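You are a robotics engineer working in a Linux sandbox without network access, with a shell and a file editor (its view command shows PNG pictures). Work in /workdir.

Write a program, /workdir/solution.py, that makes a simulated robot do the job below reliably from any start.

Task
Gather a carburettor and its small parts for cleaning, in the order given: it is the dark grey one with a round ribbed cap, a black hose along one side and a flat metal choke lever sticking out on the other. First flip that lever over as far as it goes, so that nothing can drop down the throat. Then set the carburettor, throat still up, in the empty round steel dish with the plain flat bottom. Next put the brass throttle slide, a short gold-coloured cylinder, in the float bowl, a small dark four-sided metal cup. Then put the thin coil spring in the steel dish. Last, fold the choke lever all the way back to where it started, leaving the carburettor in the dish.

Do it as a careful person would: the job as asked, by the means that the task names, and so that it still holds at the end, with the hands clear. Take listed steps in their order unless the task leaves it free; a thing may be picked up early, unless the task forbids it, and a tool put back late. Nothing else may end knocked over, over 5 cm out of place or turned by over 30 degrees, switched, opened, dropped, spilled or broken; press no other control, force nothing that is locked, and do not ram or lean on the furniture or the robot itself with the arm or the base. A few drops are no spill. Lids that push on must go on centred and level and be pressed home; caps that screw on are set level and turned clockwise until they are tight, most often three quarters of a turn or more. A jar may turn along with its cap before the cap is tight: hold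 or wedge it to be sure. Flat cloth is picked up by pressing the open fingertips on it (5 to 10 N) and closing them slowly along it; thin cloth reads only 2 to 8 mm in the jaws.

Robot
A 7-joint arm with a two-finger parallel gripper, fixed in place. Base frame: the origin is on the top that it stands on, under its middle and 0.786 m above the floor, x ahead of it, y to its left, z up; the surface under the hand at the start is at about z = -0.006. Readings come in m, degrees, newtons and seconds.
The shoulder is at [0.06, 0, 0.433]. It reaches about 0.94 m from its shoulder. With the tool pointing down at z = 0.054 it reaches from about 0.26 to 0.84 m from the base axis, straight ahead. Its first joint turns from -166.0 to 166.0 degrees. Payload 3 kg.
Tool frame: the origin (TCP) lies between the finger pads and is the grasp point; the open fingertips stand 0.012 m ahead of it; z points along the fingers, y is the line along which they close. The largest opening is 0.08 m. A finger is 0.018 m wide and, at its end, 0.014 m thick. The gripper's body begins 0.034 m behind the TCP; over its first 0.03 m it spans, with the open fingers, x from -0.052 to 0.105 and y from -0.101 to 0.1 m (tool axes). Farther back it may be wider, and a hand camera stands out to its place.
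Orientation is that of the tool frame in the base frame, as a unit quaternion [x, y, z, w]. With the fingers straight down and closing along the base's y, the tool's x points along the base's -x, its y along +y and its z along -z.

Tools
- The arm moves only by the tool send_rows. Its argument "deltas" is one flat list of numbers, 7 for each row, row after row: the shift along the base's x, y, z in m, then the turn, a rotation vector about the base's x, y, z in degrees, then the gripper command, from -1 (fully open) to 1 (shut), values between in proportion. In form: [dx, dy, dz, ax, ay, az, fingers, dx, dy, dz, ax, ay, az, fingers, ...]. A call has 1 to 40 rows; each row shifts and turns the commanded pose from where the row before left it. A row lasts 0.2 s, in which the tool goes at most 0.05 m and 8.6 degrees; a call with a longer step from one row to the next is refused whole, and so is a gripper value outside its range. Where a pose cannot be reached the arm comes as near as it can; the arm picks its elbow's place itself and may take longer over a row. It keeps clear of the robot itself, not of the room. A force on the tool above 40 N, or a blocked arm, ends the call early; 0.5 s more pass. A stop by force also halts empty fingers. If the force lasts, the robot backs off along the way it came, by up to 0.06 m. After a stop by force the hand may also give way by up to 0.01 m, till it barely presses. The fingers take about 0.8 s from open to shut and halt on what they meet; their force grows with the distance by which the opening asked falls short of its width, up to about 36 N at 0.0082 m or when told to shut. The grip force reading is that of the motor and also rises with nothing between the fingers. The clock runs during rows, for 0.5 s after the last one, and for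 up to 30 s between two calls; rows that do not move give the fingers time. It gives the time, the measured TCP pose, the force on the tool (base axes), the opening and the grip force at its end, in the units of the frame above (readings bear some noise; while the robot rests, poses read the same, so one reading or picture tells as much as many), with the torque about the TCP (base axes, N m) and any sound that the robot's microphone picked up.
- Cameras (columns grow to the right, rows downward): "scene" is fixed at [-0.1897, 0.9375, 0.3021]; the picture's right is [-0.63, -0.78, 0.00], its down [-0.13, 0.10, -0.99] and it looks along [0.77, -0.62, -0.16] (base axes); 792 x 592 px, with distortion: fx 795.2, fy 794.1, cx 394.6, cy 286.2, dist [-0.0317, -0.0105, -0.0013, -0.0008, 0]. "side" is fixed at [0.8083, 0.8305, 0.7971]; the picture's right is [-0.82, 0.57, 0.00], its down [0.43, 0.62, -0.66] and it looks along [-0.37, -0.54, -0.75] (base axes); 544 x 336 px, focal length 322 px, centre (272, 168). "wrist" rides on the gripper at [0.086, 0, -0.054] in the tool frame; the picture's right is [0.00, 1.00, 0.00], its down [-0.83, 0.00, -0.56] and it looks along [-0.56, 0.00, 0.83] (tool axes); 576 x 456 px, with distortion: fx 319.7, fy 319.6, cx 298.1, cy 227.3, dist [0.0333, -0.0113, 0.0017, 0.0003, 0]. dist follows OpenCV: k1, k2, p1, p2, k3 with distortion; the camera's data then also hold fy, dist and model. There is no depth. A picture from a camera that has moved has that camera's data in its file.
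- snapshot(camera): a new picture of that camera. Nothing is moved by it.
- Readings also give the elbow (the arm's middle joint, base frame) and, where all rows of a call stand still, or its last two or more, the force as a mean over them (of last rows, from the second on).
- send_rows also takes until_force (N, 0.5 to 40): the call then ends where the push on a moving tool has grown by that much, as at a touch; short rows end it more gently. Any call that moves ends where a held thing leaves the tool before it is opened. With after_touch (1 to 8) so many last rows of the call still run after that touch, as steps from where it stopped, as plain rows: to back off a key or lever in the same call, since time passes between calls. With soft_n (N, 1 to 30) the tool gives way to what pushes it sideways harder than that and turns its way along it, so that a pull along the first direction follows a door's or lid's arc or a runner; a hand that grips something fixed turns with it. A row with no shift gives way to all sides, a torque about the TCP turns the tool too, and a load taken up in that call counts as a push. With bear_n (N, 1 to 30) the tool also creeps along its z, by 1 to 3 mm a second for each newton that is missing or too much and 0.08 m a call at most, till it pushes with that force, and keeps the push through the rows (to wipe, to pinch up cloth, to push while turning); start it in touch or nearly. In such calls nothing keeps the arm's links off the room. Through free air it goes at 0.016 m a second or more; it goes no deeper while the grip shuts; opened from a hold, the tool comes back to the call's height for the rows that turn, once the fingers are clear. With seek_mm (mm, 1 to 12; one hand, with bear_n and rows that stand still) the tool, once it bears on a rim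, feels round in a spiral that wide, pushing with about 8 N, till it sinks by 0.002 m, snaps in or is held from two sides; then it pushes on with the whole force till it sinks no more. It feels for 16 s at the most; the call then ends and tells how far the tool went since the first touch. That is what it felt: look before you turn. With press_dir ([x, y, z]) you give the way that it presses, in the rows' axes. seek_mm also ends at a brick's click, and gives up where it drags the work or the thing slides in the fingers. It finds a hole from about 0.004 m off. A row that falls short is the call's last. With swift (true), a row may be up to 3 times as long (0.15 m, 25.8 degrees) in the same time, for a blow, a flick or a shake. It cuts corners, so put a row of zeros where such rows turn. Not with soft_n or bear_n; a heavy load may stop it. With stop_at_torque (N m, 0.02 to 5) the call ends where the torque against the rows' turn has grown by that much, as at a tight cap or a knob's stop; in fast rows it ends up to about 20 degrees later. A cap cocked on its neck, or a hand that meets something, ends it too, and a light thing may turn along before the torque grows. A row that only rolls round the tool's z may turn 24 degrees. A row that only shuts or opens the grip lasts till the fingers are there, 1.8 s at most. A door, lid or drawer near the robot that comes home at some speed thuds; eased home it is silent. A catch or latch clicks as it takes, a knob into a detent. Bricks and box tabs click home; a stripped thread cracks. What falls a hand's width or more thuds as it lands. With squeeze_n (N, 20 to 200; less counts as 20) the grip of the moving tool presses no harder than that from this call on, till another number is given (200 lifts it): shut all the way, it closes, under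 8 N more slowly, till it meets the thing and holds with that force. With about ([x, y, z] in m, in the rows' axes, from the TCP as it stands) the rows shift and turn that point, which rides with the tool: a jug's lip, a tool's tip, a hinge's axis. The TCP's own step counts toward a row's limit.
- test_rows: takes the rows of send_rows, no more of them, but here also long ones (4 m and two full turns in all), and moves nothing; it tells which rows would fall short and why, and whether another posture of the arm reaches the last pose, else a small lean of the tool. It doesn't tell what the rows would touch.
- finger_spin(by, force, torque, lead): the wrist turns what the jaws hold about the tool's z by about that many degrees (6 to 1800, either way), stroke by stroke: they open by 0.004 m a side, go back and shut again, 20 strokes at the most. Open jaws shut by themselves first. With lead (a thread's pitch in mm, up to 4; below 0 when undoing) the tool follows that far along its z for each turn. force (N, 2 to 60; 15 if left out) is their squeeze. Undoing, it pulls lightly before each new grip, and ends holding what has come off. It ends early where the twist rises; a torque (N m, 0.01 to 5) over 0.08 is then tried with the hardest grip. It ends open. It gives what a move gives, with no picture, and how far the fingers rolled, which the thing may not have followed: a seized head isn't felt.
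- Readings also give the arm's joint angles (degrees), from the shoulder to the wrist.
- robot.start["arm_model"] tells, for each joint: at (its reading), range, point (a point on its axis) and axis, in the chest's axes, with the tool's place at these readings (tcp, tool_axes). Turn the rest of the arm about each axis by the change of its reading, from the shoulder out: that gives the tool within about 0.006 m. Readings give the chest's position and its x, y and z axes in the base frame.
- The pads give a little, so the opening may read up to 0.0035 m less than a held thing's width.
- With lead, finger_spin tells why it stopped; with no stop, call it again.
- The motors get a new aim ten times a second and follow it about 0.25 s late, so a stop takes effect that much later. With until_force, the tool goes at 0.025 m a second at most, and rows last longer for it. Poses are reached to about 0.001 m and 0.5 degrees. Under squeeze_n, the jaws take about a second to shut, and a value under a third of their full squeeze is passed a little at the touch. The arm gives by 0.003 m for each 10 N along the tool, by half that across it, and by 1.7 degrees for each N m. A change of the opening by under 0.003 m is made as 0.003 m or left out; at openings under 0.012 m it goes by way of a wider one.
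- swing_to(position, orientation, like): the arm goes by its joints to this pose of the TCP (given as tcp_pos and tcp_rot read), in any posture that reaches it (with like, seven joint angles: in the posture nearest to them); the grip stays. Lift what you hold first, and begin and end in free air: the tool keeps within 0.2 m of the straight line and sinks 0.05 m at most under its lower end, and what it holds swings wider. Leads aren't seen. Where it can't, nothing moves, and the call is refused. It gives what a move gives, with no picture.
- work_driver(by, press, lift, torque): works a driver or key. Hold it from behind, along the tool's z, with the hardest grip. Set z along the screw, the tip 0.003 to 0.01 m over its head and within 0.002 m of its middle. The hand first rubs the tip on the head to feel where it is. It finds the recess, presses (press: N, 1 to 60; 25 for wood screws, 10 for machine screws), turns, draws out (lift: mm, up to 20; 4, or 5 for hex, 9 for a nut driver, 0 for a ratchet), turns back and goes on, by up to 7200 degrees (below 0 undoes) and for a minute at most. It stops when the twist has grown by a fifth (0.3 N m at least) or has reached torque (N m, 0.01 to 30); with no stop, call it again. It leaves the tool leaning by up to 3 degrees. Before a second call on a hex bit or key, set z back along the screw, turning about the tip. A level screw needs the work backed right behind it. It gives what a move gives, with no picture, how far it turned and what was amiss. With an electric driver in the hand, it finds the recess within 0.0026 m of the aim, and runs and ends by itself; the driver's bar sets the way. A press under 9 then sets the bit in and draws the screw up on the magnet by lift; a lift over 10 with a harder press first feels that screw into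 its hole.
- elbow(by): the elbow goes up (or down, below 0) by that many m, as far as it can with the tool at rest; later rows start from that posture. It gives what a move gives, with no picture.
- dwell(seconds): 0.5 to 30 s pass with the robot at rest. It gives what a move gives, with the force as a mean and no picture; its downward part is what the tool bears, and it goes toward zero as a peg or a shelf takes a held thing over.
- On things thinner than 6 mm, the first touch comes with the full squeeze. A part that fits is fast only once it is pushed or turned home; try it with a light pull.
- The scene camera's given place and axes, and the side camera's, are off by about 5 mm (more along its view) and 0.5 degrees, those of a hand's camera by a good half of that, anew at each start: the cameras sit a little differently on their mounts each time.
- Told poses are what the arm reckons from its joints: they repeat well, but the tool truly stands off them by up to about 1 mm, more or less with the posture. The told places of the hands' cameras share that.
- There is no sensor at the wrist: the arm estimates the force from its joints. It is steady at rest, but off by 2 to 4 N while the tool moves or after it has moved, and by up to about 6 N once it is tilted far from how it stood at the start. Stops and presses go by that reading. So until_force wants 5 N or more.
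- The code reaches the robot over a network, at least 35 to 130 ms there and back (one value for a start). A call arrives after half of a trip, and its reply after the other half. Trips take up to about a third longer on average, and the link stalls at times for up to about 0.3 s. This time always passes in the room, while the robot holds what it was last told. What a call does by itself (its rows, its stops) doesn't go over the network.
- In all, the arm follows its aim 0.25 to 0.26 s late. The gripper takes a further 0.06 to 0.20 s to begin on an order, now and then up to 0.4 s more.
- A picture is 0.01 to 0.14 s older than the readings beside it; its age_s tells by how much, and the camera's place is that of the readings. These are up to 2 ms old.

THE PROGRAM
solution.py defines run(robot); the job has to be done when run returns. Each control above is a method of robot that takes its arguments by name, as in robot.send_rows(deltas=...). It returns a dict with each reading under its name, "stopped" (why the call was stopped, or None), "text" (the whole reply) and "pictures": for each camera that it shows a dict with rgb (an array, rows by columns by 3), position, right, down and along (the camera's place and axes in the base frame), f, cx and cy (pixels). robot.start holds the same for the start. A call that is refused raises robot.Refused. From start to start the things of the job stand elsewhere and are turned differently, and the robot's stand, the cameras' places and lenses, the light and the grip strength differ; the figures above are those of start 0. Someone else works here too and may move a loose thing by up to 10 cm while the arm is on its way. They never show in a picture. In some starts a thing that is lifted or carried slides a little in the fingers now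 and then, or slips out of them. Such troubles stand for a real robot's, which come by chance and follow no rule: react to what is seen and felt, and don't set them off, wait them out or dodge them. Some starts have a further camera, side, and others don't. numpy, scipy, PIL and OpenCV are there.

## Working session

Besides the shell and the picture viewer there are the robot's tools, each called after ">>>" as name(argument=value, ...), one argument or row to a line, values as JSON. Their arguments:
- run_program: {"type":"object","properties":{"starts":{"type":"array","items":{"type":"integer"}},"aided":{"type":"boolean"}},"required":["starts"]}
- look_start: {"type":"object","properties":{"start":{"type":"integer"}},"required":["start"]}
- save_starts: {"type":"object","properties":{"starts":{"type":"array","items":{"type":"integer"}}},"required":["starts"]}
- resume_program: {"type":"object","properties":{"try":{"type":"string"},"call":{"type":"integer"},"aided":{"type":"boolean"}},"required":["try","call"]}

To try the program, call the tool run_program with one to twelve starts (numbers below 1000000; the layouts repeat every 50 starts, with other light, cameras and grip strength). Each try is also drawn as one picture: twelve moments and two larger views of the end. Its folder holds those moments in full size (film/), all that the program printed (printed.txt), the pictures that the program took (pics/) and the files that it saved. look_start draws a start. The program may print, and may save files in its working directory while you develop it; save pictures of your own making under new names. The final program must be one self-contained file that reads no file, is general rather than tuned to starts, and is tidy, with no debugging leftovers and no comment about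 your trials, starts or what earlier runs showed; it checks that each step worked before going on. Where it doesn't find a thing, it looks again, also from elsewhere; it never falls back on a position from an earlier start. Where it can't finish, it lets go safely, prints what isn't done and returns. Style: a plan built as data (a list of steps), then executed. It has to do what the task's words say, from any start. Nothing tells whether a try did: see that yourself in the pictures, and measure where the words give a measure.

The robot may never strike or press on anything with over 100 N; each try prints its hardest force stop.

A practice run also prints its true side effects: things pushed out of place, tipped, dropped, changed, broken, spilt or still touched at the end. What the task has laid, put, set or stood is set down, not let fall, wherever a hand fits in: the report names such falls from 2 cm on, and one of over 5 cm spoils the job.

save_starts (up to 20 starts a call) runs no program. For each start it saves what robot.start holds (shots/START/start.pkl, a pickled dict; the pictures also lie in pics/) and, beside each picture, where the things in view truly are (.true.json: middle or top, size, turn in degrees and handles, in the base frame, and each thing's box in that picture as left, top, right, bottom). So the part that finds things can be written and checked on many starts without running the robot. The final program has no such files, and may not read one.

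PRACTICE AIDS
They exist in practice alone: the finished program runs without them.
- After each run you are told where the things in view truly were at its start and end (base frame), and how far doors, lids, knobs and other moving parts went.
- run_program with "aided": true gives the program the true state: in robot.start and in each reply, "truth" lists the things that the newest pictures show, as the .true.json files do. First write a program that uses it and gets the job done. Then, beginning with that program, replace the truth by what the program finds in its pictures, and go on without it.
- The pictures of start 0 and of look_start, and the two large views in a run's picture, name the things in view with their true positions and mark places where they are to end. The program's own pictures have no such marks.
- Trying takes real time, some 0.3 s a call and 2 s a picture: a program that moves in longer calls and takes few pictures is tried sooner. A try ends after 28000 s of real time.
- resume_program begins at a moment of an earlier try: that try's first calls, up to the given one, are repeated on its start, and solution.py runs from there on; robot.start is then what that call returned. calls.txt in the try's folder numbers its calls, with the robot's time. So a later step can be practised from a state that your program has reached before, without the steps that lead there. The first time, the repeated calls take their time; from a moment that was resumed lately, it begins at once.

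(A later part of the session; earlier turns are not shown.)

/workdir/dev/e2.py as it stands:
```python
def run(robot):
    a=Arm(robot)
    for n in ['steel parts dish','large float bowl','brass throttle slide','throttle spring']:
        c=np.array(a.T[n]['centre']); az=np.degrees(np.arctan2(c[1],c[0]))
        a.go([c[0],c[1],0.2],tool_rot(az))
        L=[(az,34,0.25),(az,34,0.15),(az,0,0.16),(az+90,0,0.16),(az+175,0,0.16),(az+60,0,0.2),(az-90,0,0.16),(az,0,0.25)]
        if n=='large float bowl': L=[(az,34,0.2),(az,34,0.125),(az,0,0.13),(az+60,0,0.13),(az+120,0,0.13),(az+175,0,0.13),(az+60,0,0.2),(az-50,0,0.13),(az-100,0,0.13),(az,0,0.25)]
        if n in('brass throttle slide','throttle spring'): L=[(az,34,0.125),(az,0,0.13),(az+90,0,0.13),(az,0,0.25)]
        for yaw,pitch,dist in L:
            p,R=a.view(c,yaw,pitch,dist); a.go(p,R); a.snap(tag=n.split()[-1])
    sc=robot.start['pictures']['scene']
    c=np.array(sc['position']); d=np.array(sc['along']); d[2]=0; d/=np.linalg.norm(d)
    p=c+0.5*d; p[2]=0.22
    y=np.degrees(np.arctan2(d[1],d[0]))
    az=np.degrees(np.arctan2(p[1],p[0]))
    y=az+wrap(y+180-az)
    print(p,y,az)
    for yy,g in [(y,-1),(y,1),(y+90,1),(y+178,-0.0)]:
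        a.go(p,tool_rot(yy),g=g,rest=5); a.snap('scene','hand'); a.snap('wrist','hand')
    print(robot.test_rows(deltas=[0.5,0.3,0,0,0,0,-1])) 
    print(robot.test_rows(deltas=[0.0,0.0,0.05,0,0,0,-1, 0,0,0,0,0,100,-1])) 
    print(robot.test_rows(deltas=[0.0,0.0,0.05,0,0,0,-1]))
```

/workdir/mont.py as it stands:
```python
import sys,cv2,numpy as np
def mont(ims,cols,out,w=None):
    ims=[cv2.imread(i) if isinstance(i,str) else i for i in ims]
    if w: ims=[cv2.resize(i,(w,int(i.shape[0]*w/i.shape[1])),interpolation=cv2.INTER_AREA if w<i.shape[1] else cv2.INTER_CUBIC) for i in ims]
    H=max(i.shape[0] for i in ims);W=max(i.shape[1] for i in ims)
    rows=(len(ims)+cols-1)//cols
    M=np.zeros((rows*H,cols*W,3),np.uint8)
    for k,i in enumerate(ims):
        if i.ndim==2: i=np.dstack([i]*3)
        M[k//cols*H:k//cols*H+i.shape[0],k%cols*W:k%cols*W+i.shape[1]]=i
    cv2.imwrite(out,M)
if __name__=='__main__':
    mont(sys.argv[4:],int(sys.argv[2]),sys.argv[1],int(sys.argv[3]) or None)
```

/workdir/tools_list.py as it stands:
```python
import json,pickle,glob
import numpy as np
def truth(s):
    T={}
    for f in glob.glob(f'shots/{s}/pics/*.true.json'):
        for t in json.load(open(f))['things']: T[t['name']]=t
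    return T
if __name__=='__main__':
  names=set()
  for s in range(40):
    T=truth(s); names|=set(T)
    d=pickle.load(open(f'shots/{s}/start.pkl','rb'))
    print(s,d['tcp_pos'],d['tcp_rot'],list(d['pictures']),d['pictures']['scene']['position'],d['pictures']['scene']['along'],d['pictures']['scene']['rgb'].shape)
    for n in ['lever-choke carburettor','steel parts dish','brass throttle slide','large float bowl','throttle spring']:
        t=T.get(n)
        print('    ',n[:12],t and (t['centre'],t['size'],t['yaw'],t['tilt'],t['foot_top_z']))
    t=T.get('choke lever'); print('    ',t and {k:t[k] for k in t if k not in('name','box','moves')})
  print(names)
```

>>> run_program(
  starts=[27],
  aided=true,
)

```text
start 27: the program ran to its end; ended at 86 s after 71 calls; force stops 0; side effects: none; picture: runs/004_start27/film.png
truly, at the start (base frame, m): choke lever middle [0.358, 0.316, 0.049], turned to 0.0 degrees (shut 0.0, open 50.0); lever-choke carburettor middle [0.338, 0.351, 0.028], turned 88.0 degrees; steel parts dish middle [0.46, 0.185, 0.013], turned -60.0 degrees; brass throttle slide middle [0.241, 0.659, 0.0], turned 60.0 degrees; large float bowl middle [0.393, 0.46, 0.004], turned -76.0 degrees; throttle spring middle [0.277, 0.581, -0.003], turned 97.0 degrees; choke plate middle [0.332, 0.356, 0.049], turned to 0.0 degrees (shut 0.0, open 85.0); slide in the throat middle [0.341, 0.354, 0.024], slid to 0.0 (shut 0.0, open 0.001); idle screw middle [0.371, 0.38, 0.032], turned to 0.0 degrees (shut 0.0, open 720.0); ribbed carburettor cap middle [0.394, 0.351, 0.024], turned 88.0 degrees; paper offcut middle [0.094, 0.406, 0.016], its own corners [[0.129, 0.357, 0.008], [0.102, 0.453, -0.008], [0.078, 0.442, 0.012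], [0.066, 0.367, 0.049]], 100% lying open; clutch pulley middle [0.041, 0.37, 0.013], turned 88.0 degrees; white wrapping paper middle [0.037, 0.285, 0.012], its own corners [[0.102, 0.215, -0.008], [0.129, 0.341, -0.001], [-0.007, 0.368, 0.033], [-0.042, 0.212, -0.002]], 100% lying open
truly, at the end (base frame, m): choke lever middle [0.358, 0.316, 0.049], turned to 0.0 degrees (shut 0.0, open 50.0); lever-choke carburettor middle [0.338, 0.351, 0.028], turned 88.0 degrees; steel parts dish middle [0.46, 0.185, 0.013], turned -60.0 degrees; brass throttle slide middle [0.241, 0.659, 0.0], turned 60.0 degrees; large float bowl middle [0.393, 0.46, 0.004], turned -76.0 degrees; throttle spring middle [0.277, 0.581, -0.003], turned 97.0 degrees; ribbed carburettor cap middle [0.394, 0.351, 0.024], turned 88.0 degrees; idle screw middle [0.371, 0.38, 0.032], turned to 0.0 degrees (shut 0.0, open 720.0)
truly, parts that move: choke lever turns from 0 (shut) to 50 (open) degrees: 0 at the start, 0 to 0 on the way, 0 at the end; choke plate turns from 0 (shut) to 85 (open) degrees: 0 at the start, 0 to 0 on the way, 0 at the end; slide in the throat slides from 0 (shut) to 1 (open) mm: 0 at the start, 0 to 0 on the way, 0 at the end; idle screw turns from 0 (shut) to 720 (open) degrees: 0 at the start, 0 to 0 on the way, 0 at the end
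0.028], 'size': [0.082, 0.072, 0.107], 'yaw': 88.0, 'tilt': 90, 'foot_top_z': [-0.008, 0.064]}, {'name': 'steel parts dish', 'centre': [0.46, 0.185, 0.013], 'size': [0.15, 0.146, 0.042], 'yaw': -60.0, 'tilt': 0, 'foot_top_z': [-0.008, 0.034]}, {'name': 'brass throttle slide', 'centre': [0.241, 0.659, 0.0], 'size': [0.037, 0.017, 0.017], 'yaw': 60.0, 'tilt': 0, 'foot_top_z': [-0.008, 0.009]}, {'name': 'large float bowl', 'centre': [0.393, 0.46, 0.004], 'size': [0.067, 0.051, 0.024], 'yaw': -76.0, 'tilt': 0, 'foot_top_z': [-0.008, 0.016]}, {'name': 'throttle spring', 'centre': [0.277, 0.581, -0.003], 'size': [0.059, 0.01, 0.011], 'yaw': 97.0, 'tilt': 0, 'foot_top_z': [-0.008, 0.003]}, {'name': 'ribbed carburettor cap', 'centre': [0.394, 0.351, 0.024], 'size': [0.037, 0.037, 0.019], 'yaw': 88.0, 'tilt': 90, 'foot_top_z': [0.005, 0.043]}, {'name': 'idle screw', 'centre': [0.371, 0.38, 0.032], 'handles': [[0.371, 0.38, 0.032]], 'moves': 'turns', 'axis': [-0.04, -1.0, 0.0], 'pivot': [0.37, 0.374, 0.032], 'now': 0.0, 'shut_open': [0.0, 720.0]}], 'pictures': {}}
{'stopped': None, 'text': 'every row is in reach', 'every row is in reach': '', 'truth': [{'name': 'choke lever', 'centre': [0.358, 0.316, 0.049], 'handles': [[0.353, 0.301, 0.048]], 'moves': 'turns', 'axis': [0.0, 0.0, 1.0], 'pivot': [0.365, 0.336, 0.049], 'now': 0.0, 'shut_open': [0.0, 50.0]}, {'name': 'lever-choke carburettor', 'centre': [0.338, 0.351, 0.028], 'size': [0.082, 0.072, 0.107], 'yaw': 88.0, 'tilt': 90, 'foot_top_z': [-0.008, 0.064]}, {'name': 'steel parts dish', 'centre': [0.46, 0.185, 0.013], 'size': [0.15, 0.146, 0.042], 'yaw': -60.0, 'tilt': 0, 'foot_top_z': [-0.008, 0.034]}, {'name': 'brass throttle slide', 'centre': [0.241, 0.659, 0.0], 'size': [0.037, 0.017, 0.017], 'yaw': 60.0, 'tilt': 0, 'foot_top_z':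 [-0.008, 0.009]}, {'name': 'large float bowl', 'centre': [0.393, 0.46, 0.004], 'size': [0.067, 0.051, 0.024], 'yaw': -76.0, 'tilt': 0, 'foot_top_z': [-0.008, 0.016]}, {'name': 'throttle spring', 'centre': [0.277, 0.581, -0.003], 'size': [0.059, 0.01, 0.011], 'yaw': 97.0, 'tilt': 0, 'foot_top_z': [-0.008, 0.003]}, {'name': 'ribbed carburettor cap', 'centre': [0.394, 0.351, 0.024], 'size': [0.037, 0.037, 0.019], 'yaw': 88.0, 'tilt': 90, 'foot_top_z': [0.005, 0.043]}, {'name': 'idle screw', 'centre': [0.371, 0.38, 0.032], 'handles': [[0.371, 0.38, 0.032]], 'moves': 'turns', 'axis': [-0.04, -1.0, 0.0], 'pivot': [0.37, 0.374, 0.032], 'now': 0.0, 'shut_open': [0.0, 720.0]}], 'pictures': {}}
```

```bash
cd /workdir && cut -c1-420 runs/004_start27/printed.txt | tail -32; cat > dev/show.py <<'E'
import sys,glob,pickle,cv2,numpy as np
sys.path.insert(0,'/workdir')
from mont import mont
def load(pat): return [pickle.load(open(f,'rb')) for f in sorted(glob.glob(pat))]
def bgr(d): return np.ascontiguousarray(d['pic']['rgb'][:,:,::-1])
def crop(d,h=110,k=2.5):
    im=bgr(d); cx,cy=int(d['pic']['cx']),int(d['pic']['cy'])
    return cv2.resize(im[cy-h:cy+h,cx-h:cx+h],None,fx=k,fy=k,interpolation=cv2.INTER_CUBIC)
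def gam(im,g=0.6): return (255*(im/255.)**g).astype(np.uint8)
def project(pic,P):
    d=np.asarray(P,float)-pic['position']; z=d@pic['along']
    x=d@pic['right']/z; y=d@pic['down']/z
    k1,k2,p1,p2,k3=pic.get('dist',np.zeros(5)); r2=x*x+y*y; k=1+r2*(k1+r2*(k2+r2*k3))
    return np.stack([pic['cx']+pic['f']*(x*k+2*p1*x*y+p2*(r2+2*x*x)),pic['cy']+pic.get('fy',pic['f'])*(y*k+p1*(r2+2*y*y)+2*p2*x*y)],-1)
def ortho(pic,c,yaw,z,half,res):
    n=int(round(half/res)); a=np.arange(-n,n+1)*res; U,V=np.meshgrid(a,-a); t=np.radians(yaw)
    P=np.stack([c[0]+U*np.cos(t)-V*np.sin(t),c[1]+U*np.sin(t)+V*np.cos(t),np.full_like(U,z)],-1)
    uv=project(pic,P).astype(np.float32)
    return cv2.remap(np.ascontiguousarray(pic['rgb'][:,:,::-1]),uv[...,0],uv[...,1],cv2.INTER_CUBIC)
def grid(im,res,step=0.01):
    n=im.shape[0]//2; o=im.copy(); k=int(n*res/step)
    for i in range(-k,k+1):
        p=int(round(n+i*step/res)); col=(0,0,255) if i==0 else (0,255,255)
        cv2.line(o,(p,0),(p,2*n),col,1); cv2.line(o,(0,p),(2*n,p),col,1)
    o=cv2.addWeighted(o,0.3,im,0.7,0)
    for i in range(-k,k+1):
        p=int(round(n+i*step/res))
        cv2.putText(o,str(int(round(i*step*1000))),(p+1,12),0,0.4,(255,255,255)); cv2.putText(o,str(int(round(-i*step*1000))),(1,p-2),0,0.4,(255,255,255))
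    return o
E
python3 - <<'E'
import sys; sys.path.insert(0,'dev')
from show import *
D=load('runs/004_start27/*bowl.pkl')[1:]+load('runs/004_start27/*slide.pkl')[:2]+load('runs/004_start27/*spring.pkl')[:1]
mont([gam(crop(d,100,2.1)) for d in D],4,'v/a.png')
D=load('runs/004_start27/*scene_hand.pkl')
mont([bgr(d) for d in D],2,'v/b.png')
E
```

```text
chest position: [0.0, 0.0, 0.4333]
chest axes: [[1.0, 0.0, 0.0], [0.0, 1.0, 0.0], [0.0, 0.0, 1.0]]
go [0.255  0.6973 0.0322] err [-0.0059 -0.013   0.055 ] F [0.8, -0.2, 0.4] open 0.08 0.1 t 52.6
go [0.2455 0.6712 0.0536] err [ 0.0003 -0.0001  0.0004] F [0.6, 1.1, 0.9] open 0.08 0.1 t 54.1
go [0.2288 0.6635 0.0536] err [0.0005 0.     0.0008] F [-0.1, 1.0, 0.0] open 0.08 0.0 t 57.1
go [0.2223 0.608  0.1529] err [0.0006 0.001  0.0004] F [-0.1, 0.6, -0.5] open 0.08 0.3 t 60.2
go [0.277 0.581 0.2  ] err [0.0012 0.0005 0.    ] F [-0.3, 0.2, -0.7] open 0.08 0.0 t 61.2
SHORT t: 63.1
tcp_pos: [0.2949, 0.6166, 0.0355]
tcp_rot: [-0.511, 0.812, -0.151, -0.237]
force: [0.3, 0.7, -0.4]
torque: [0.14, -0.09, 0.1]
opening: 0.08
grip_force: 0.1
joint angles: [67.8, 90.6, 2.6, 24.9, -0.6, 97.2, 4.2]
elbow: [0.176, 0.293, 0.347]
out of reach, approached as far as the arm can: row 5 (row 5: the arm is stretched; short by 0.006 m and 1.0 degrees)
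joints allow a turn about the tool's z of: [120.0, -220.0]
chest position: [0.0, 0.0, 0.4333]
chest axes: [[1.0, 0.0, 0.0], [0.0, 1.0, 0.0], [0.0, 0.0, 1.0]]
go [0.2946 0.6178 0.0292] err [ 0.0003 -0.0012  0.0063] F [0.3, 0.7, -0.4] open 0.08 0.1 t 63.1
go [0.2826 0.5928 0.0506] err [-0.001  -0.0002  0.0003] F [1.0, 1.0, -0.6] open 0.08 0.1 t 65.0
go [0.2652 0.5866 0.0506] err [0.0006 0.0001 0.0001] F [1.0, 0.0, 0.6] open 0.08 0.1 t 68.1
go [0.2536 0.532  0.1499] err [ 0.0002 -0.0005  0.0002] F [-1.1, 0.1, -0.1] open 0.08 0.0 t 71.2
[0.65381688 0.14331483 0.22      ] -18.991608209755444 12.363537968577358
go [0.6538 0.1433 0.22  ] err [-0.0004 -0.0009  0.0005] F [-0.6, -0.6, -0.1] open 0.08 0.0 t 75.4
go [0.6538 0.1433 0.22  ] err [-0.0004 -0.001   0.0004] F [-0.4, -0.4, 0.1] open 0.0 15.8 t 78.1
go [0.6538 0.1433 0.22  ] err [-0.0004 -0.0006  0.0001] F [0.6, -0.1, 0.0] open 0.0 15.6 t 82.2
go [0.6538 0.1433 0.22  ] err [-0.0002 -0.0003  0.0004] F [-0.2, -0.2, -0.2] open 0.04 0.0 t 86.1
{'stopped': None, 'text': 'would fall short: row 1 (row 1: the arm is stretched; short by 0.378 m and 0.0 degrees; no clear posture reaches the last pose from here)', 'would fall short': 'row 1 (row 1: the arm is stretched; short by 0.378 m and 0.0 degrees; no clear posture reaches the last pose from here)', 'truth': [{'name': 'choke lever', 'centre': [0.358, 0.316, 0.049], 'handles': [[0.353, 0.301, 0.048]], 'moves'
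{'stopped': None, 'text': 'every row is in reach', 'every row is in reach': '', 'truth': [{'name': 'choke lever', 'centre': [0.358, 0.316, 0.049], 'handles': [[0.353, 0.301, 0.048]], 'moves': 'turns', 'axis': [0.0, 0.0, 1.0], 'pivot': [0.365, 0.336, 0.049], 'now': 0.0, 'shut_open': [0.0, 50.0]}, {'name': 'lever-choke carburettor', 'centre': [0.338, 0.351, 0.028], 'size': [0.082, 0.072, 0.107], 'yaw': 88.0, 'tilt': 90
{'stopped': None, 'text': 'every row is in reach', 'every row is in reach': '', 'truth': [{'name': 'choke lever', 'centre': [0.358, 0.316, 0.049], 'handles': [[0.353, 0.301, 0.048]], 'moves': 'turns', 'axis': [0.0, 0.0, 1.0], 'pivot': [0.365, 0.336, 0.049], 'now': 0.0, 'shut_open': [0.0, 50.0]}, {'name': 'lever-choke carburettor', 'centre': [0.338, 0.351, 0.028], 'size': [0.082, 0.072, 0.107], 'yaw': 88.0, 'tilt': 90
```

View /workdir/v/a.png

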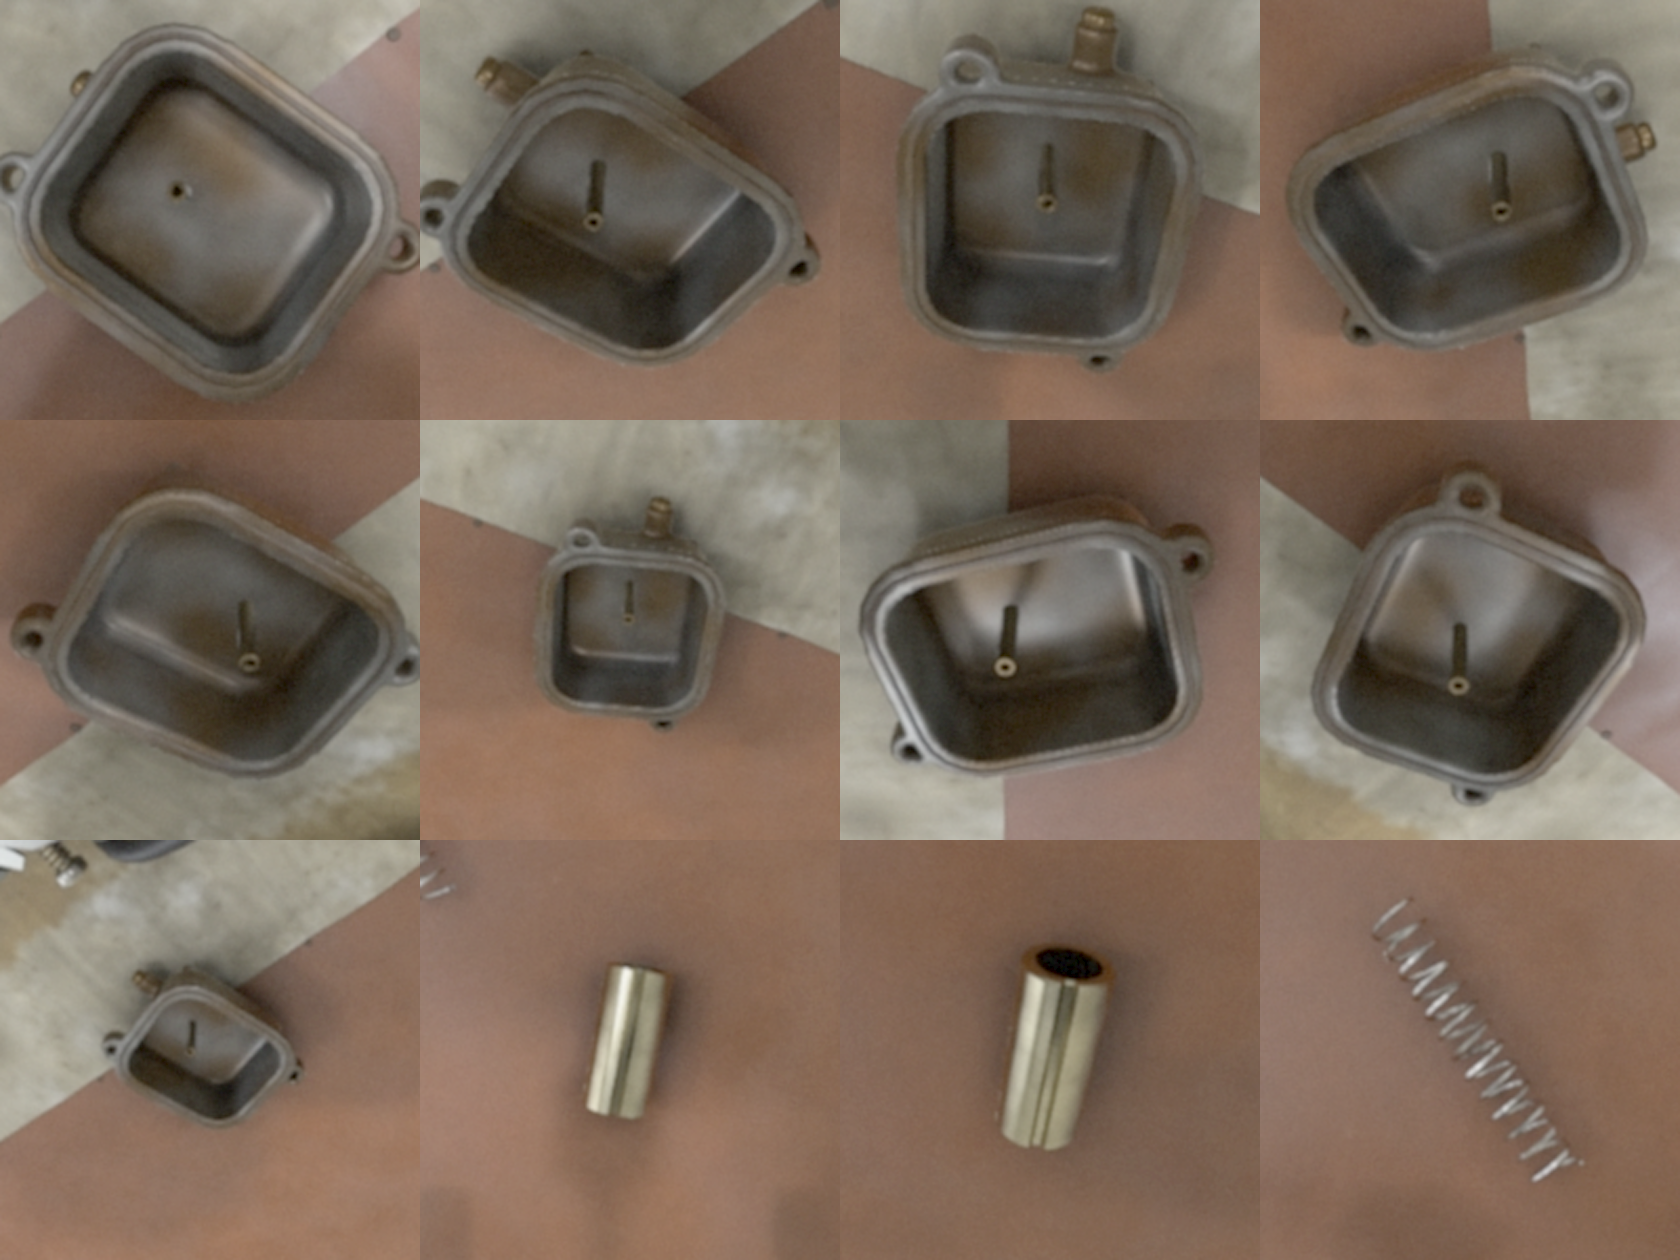

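View /workdir/v/b.png

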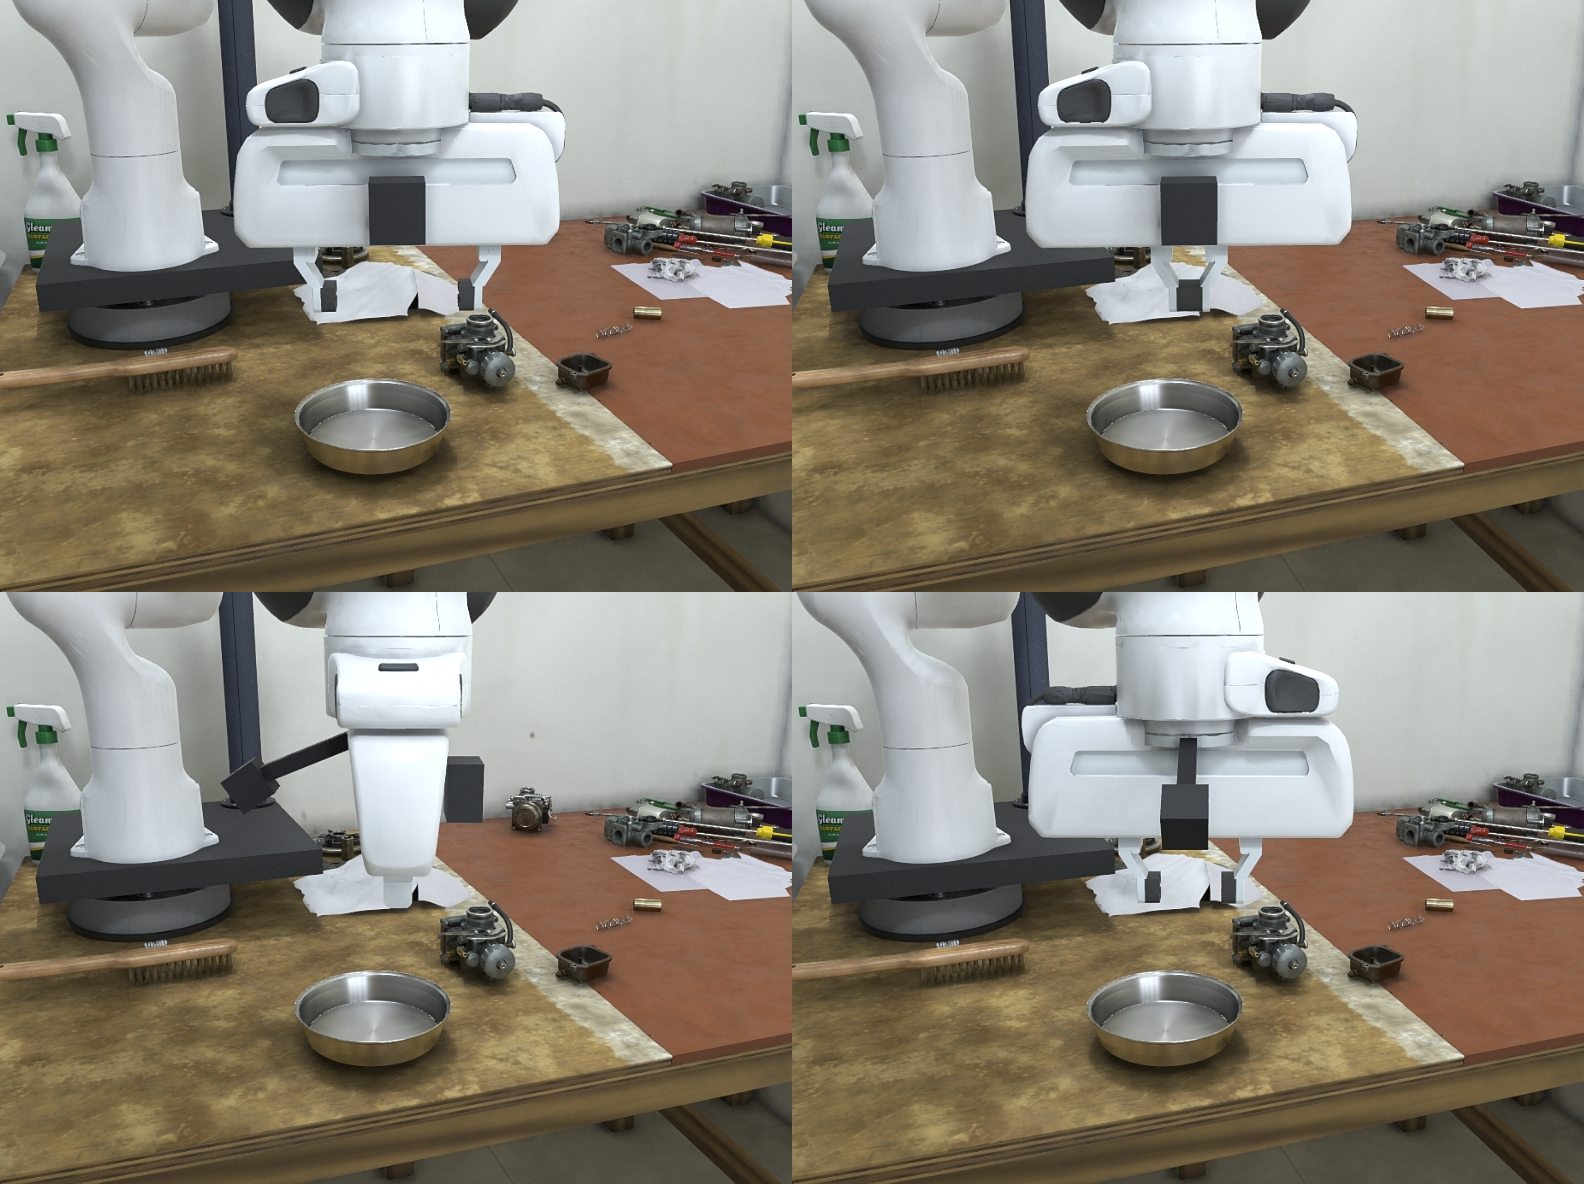

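```bash
cd /workdir && python3 - <<'E'
import sys; sys.path.insert(0,'dev')
from show import *
D=load('runs/004_start27/*bowl.pkl'); d=D[1]; t=d['T']['large float bowl']; z0=t['foot_top_z'][0]
res=0.00015
ims=[grid(gam(ortho(d['pic'],t['centre'],t['yaw'],z0+h,0.042,res)),res,0.005) for h in (0.024,0.003)]
d=load('runs/004_start27/*dish.pkl')[0]; t=d['T']['steel parts dish']; res=0.0003
ims+=[grid(ortho(d['pic'],t['centre'],t['yaw'],z0+h,0.084,res),res,0.01) for h in (0.042,0.002)]
mont(ims,2,'v/a.png')
D=load('runs/003_start0/*.pkl'); d=D[1]; t=d['T']['lever-choke carburettor']; z0=t['foot_top_z'][0]; res=0.00016
ims=[grid(gam(ortho(d['pic'],t['centre'],t['yaw']-90,z0+h,0.07,res),0.7),res,0.01) for h in (0.057,0.036)]
mont(ims,2,'v/b.png')
E
```

```text
(no output)
```

View /workdir/v/a.png

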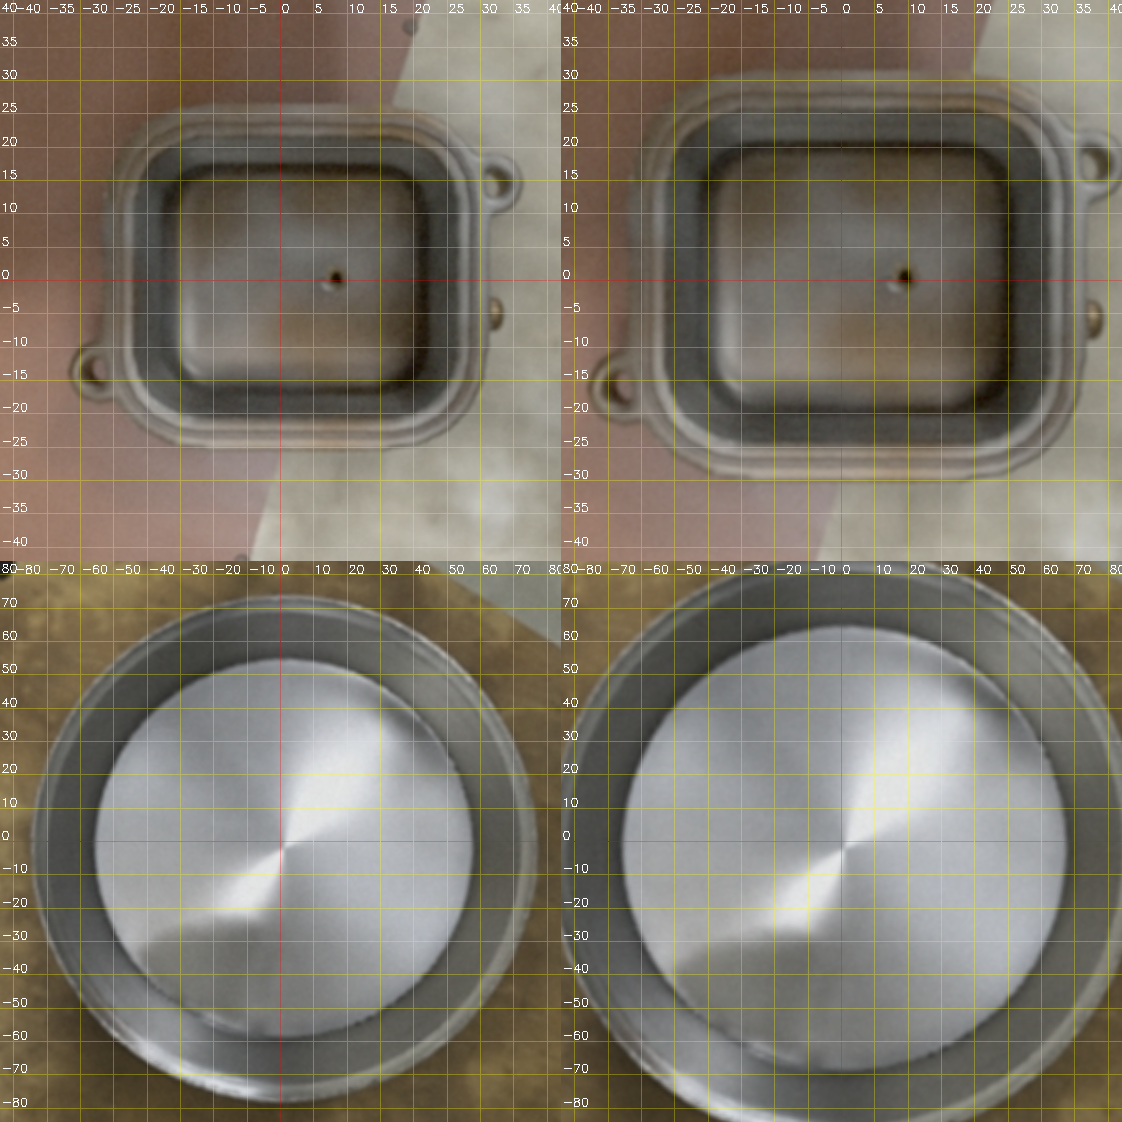

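View /workdir/v/b.png

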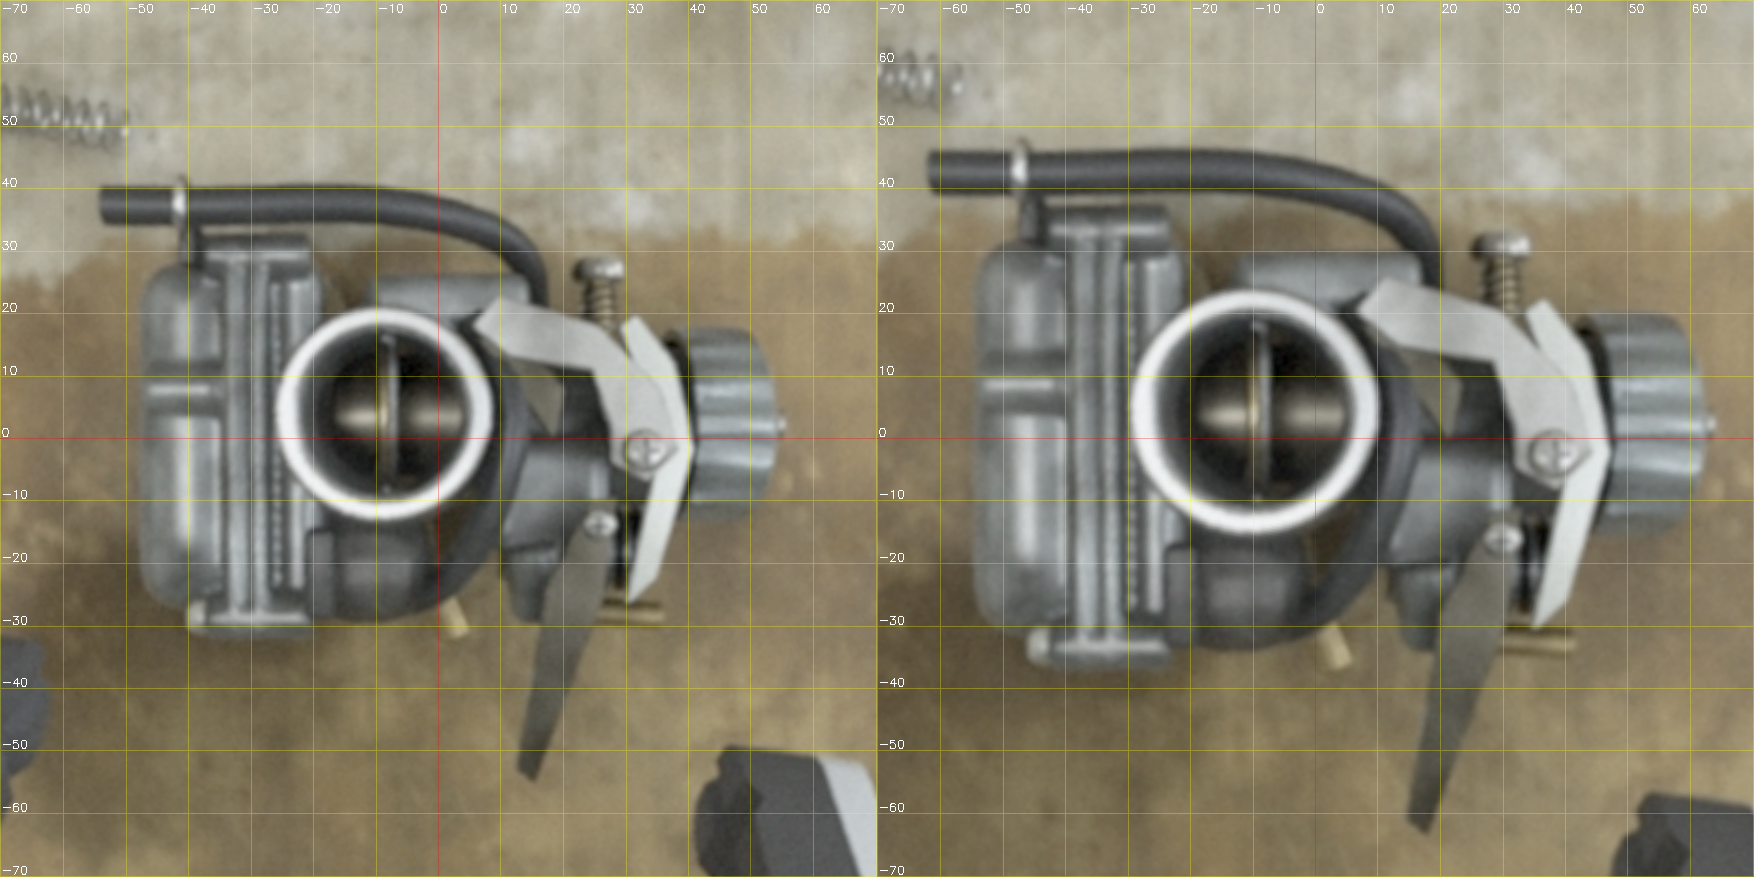

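```bash
cd /workdir && python3 - <<'E'
import sys; sys.path.insert(0,'dev')
from show import *
from tools_list import truth
names=['lever-choke carburettor','steel parts dish','brass throttle slide','large float bowl','throttle spring']
for s in range(40):
    T=truth(s); o=f'{s:2d} '
    for n in names:
        c=np.array(T[n]['centre'][:2])-[0.06,0]; az=np.degrees(np.arctan2(c[1],c[0]))
        rel=(T[n]['yaw']-az+90)%180-90 if n!=names[0] else (T[n]['yaw']-90-az+180)%360-180
        o+=f'| {np.hypot(*c):.3f} {az:4.0f} {rel:4.0f} '
    P=np.array([T[n]['centre'][:2] for n in names]); d=np.linalg.norm(P[:,None]-P,axis=-1)+np.eye(5); i,j=np.unravel_index(d.argmin(),d.shape)
    print(o,'min',i,j,round(d.min(),3))
D=load('runs/003_start0/*.pkl')[:15]; t=D[1]['T']['lever-choke carburettor']; z0=t['foot_top_z'][0]
# side elevations: project the oblique views on vertical planes
c=np.array(t['centre']); y=np.radians(t['yaw']-90); u=np.array([np.cos(y),np.sin(y),0]); v=np.array([-np.sin(y),np.cos(y),0])
res=0.0004; hs=np.arange(0,0.08,0.001); best=None
cost=[]
for h in hs:
    G=[cv2.cvtColor(ortho(d['pic'],c,t['yaw']-90,z0+h,0.07,res),cv2.COLOR_BGR2GRAY).astype(np.float32) for d in D]
    G=[np.log(g+8) for g in G]
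    def nrm(g):
        m=cv2.GaussianBlur(g,(0,0),5); g=g-m; return g/np.sqrt(cv2.GaussianBlur(g*g,(0,0),5)+1e-3)
    G=[nrm(g) for g in G]
    S=np.array([cv2.GaussianBlur(G[1]*G[k],(0,0),3.5) for k in (2,3,4,5,7,8,9)]); S.sort(0)
    cost.append(S[2:].mean(0))
cost=np.array(cost); H=hs[cost.argmax(0)]
np.save('dev/carbH.npy',H)
im=cv2.applyColorMap((H/0.08*255).astype(np.uint8),cv2.COLORMAP_TURBO); im=cv2.resize(im,None,fx=3,fy=3,interpolation=cv2.INTER_NEAREST)
o=cv2.resize(gam(ortho(D[1]['pic'],c,t['yaw']-90,z0+0.055,0.07,res)),None,fx=3,fy=3)
im=cv2.addWeighted(im,0.45,o,0.55,0)
for i in range(12,H.shape[0],12):
    for j in range(12,H.shape[1],12):
        if H[i,j]>0.004: cv2.putText(im,str(int(H[i,j]*1000)),(3*j-8,3*i+4),0,0.4,(255,255,255))
cv2.imwrite('v/a.png',grid(im,res/3))
E
```

```text
 0 | 0.518   36   95 | 0.763   52  -10 | 0.314    1  -49 | 0.302   25   86 | 0.466   23  -83  min 0 4 0.12
 1 | 0.459   57  -58 | 0.373   25  -30 | 0.650   76   23 | 0.645   61   41 | 0.768   77    1  min 2 4 0.119
 2 | 0.437   10  -51 | 0.369  -50   77 | 0.687   31   24 | 0.607   12   23 | 0.575   60  -26  min 0 3 0.171
 3 | 0.466   52  -56 | 0.330   13   55 | 0.602   63   79 | 0.766   62  -21 | 0.669   90  -75  min 2 3 0.164
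 4 | 0.479   64  -57 | 0.451   26   21 | 0.601   96   26 | 0.790   67  -72 | 0.539   72  -65  min 0 4 0.095
 5 | 0.493   53  -55 | 0.378   19  -26 | 0.420   67  -68 | 0.853   63   79 | 0.600   65  -24  min 0 2 0.13
 6 | 0.504   35   98 | 0.658   51    7 | 0.519    1   67 | 0.450   52   52 | 0.450    4   67  min 2 4 0.076
 7 | 0.507   65  -58 | 0.424   45   50 | 0.682   97  -67 | 0.745   62  -54 | 0.704   81    6  min 0 1 0.179
 8 | 0.438   52  -51 | 0.319    5  -26 | 0.480   71   61 | 0.718   60   52 | 0.388   65   85  min 0 4 0.101
 9 | 0.498   63  -57 | 0.371   15   83 | 0.751   81   84 | 0.647   50    1 | 0.720   73   17  min 2 4 0.097
10 | 0.467   56  -50 | 0.373   12  -42 | 0.728   65  -72 | 0.635   51   88 | 0.482   77   37  min 0 4 0.168
11 | 0.498   53  -57 | 0.340   -3    9 | 0.576   67   51 | 0.841   69  -45 | 0.604   73   28  min 2 4 0.069
12 | 0.460   -5   99 | 0.643    2   -4 | 0.282   -4  -64 | 0.312   20   82 | 0.210  -54    1  min 2 3 0.128
13 | 0.495   56  -56 | 0.364   11   -2 | 0.648   81   31 | 0.799   61  -87 | 0.677   91   23  min 2 4 0.11
14 | 0.463   57  -56 | 0.354   14  -85 | 0.783   72    4 | 0.666   53  -21 | 0.662   86   18  min 0 3 0.206
15 | 0.517   40   96 | 0.692   48  -19 | 0.652   25    5 | 0.330   56   69 | 0.528  -18   79  min 0 1 0.193
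16 | 0.420   -1  -51 | 0.327  -16   52 | 0.694   26   34 | 0.623    3   54 | 0.515   53   21  min 0 1 0.132
17 | 0.476   61  -58 | 0.342    3   32 | 0.702   66   68 | 0.781   62   21 | 0.517   73   57  min 2 3 0.094
18 | 0.468   60  -56 | 0.419   10   89 | 0.720   81  -55 | 0.659   75   74 | 0.462   72   36  min 2 3 0.095
19 | 0.445   53  -52 | 0.409   26  -68 | 0.348   72   -9 | 0.758   67   24 | 0.614   94  -33  min 0 2 0.163
20 | 0.477   43   94 | 0.639   45    9 | 0.364    3    2 | 0.386   46  -77 | 0.246    9   45  min 0 3 0.092
21 | 0.490   37   93 | 0.687   48  -55 | 0.431    3   57 | 0.394   63    1 | 0.552   -4  -48  min 2 4 0.136
22 | 0.491   57  -56 | 0.515   35  -26 | 0.597   93  -11 | 0.756   72  -27 | 0.604   64  -60  min 0 4 0.129
23 | 0.443   54  -56 | 0.429   22  -88 | 0.653   76  -61 | 0.813   58  -66 | 0.639   93    8  min 2 4 0.194
24 | 0.493   57  -57 | 0.340    6   53 | 0.763   72  -61 | 0.582   62   83 | 0.713   96  -26  min 0 3 0.101
25 | 0.442   56  -56 | 0.335   41  -59 | 0.688   86  -86 | 0.657   49   71 | 0.744   80  -85  min 2 4 0.096
26 | 0.520   36   92 | 0.733   43   20 | 0.375   -7   57 | 0.308   41   -2 | 0.297   -0   66  min 2 4 0.088
27 | 0.448   52  -54 | 0.441   25  -85 | 0.683   75  -15 | 0.568   54   50 | 0.620   70   27  min 2 4 0.086
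28 | 0.524   30   99 | 0.736   44  -60 | 0.448   46  -35 | 0.289   44   38 | 0.317   11  -57  min 0 2 0.158
29 | 0.513   44   92 | 0.673   42   77 | 0.461   34    4 | 0.508   62   75 | 0.291   31   24  min 0 2 0.103
30 | 0.436   51  -51 | 0.344   -5  -76 | 0.558   66  -11 | 0.623   42  -11 | 0.666   60  -79  min 2 4 0.129
31 | 0.430   38   96 | 0.665   50  -52 | 0.518   28   43 | 0.459   53  -20 | 0.298   19  -55  min 0 3 0.117
32 | 0.469   65  -58 | 0.421    8   10 | 0.680   71   19 | 0.699   64  -40 | 0.822   78  -67  min 2 3 0.086
33 | 0.443   50   92 | 0.643   59   80 | 0.327   26   29 | 0.340   73   16 | 0.470  -17  -86  min 0 3 0.189
34 | 0.524   48  -54 | 0.424   15   -6 | 0.383   58   43 | 0.734   56  -31 | 0.698   84    1  min 0 2 0.161
35 | 0.427   10  -53 | 0.341  -22   66 | 0.707   38  -71 | 0.663   18   54 | 0.593   59   27  min 0 1 0.225
36 | 0.499   51  -58 | 0.443   21   89 | 0.595   71    3 | 0.729   65   64 | 0.454   67   58  min 0 4 0.138
37 | 0.512   63  -58 | 0.426   25  -42 | 0.529   77   30 | 0.734   54  -22 | 0.664   75  -11  min 0 2 0.136
38 | 0.502   58  -58 | 0.428    2   -6 | 0.398   56  -81 | 0.591   68   13 | 0.628   82  -11  min 0 2 0.107
39 | 0.472   61  -59 | 0.308   10  -85 | 0.763   66   32 | 0.648   64   16 | 0.601   70  -41  min 3 4 0.076
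```

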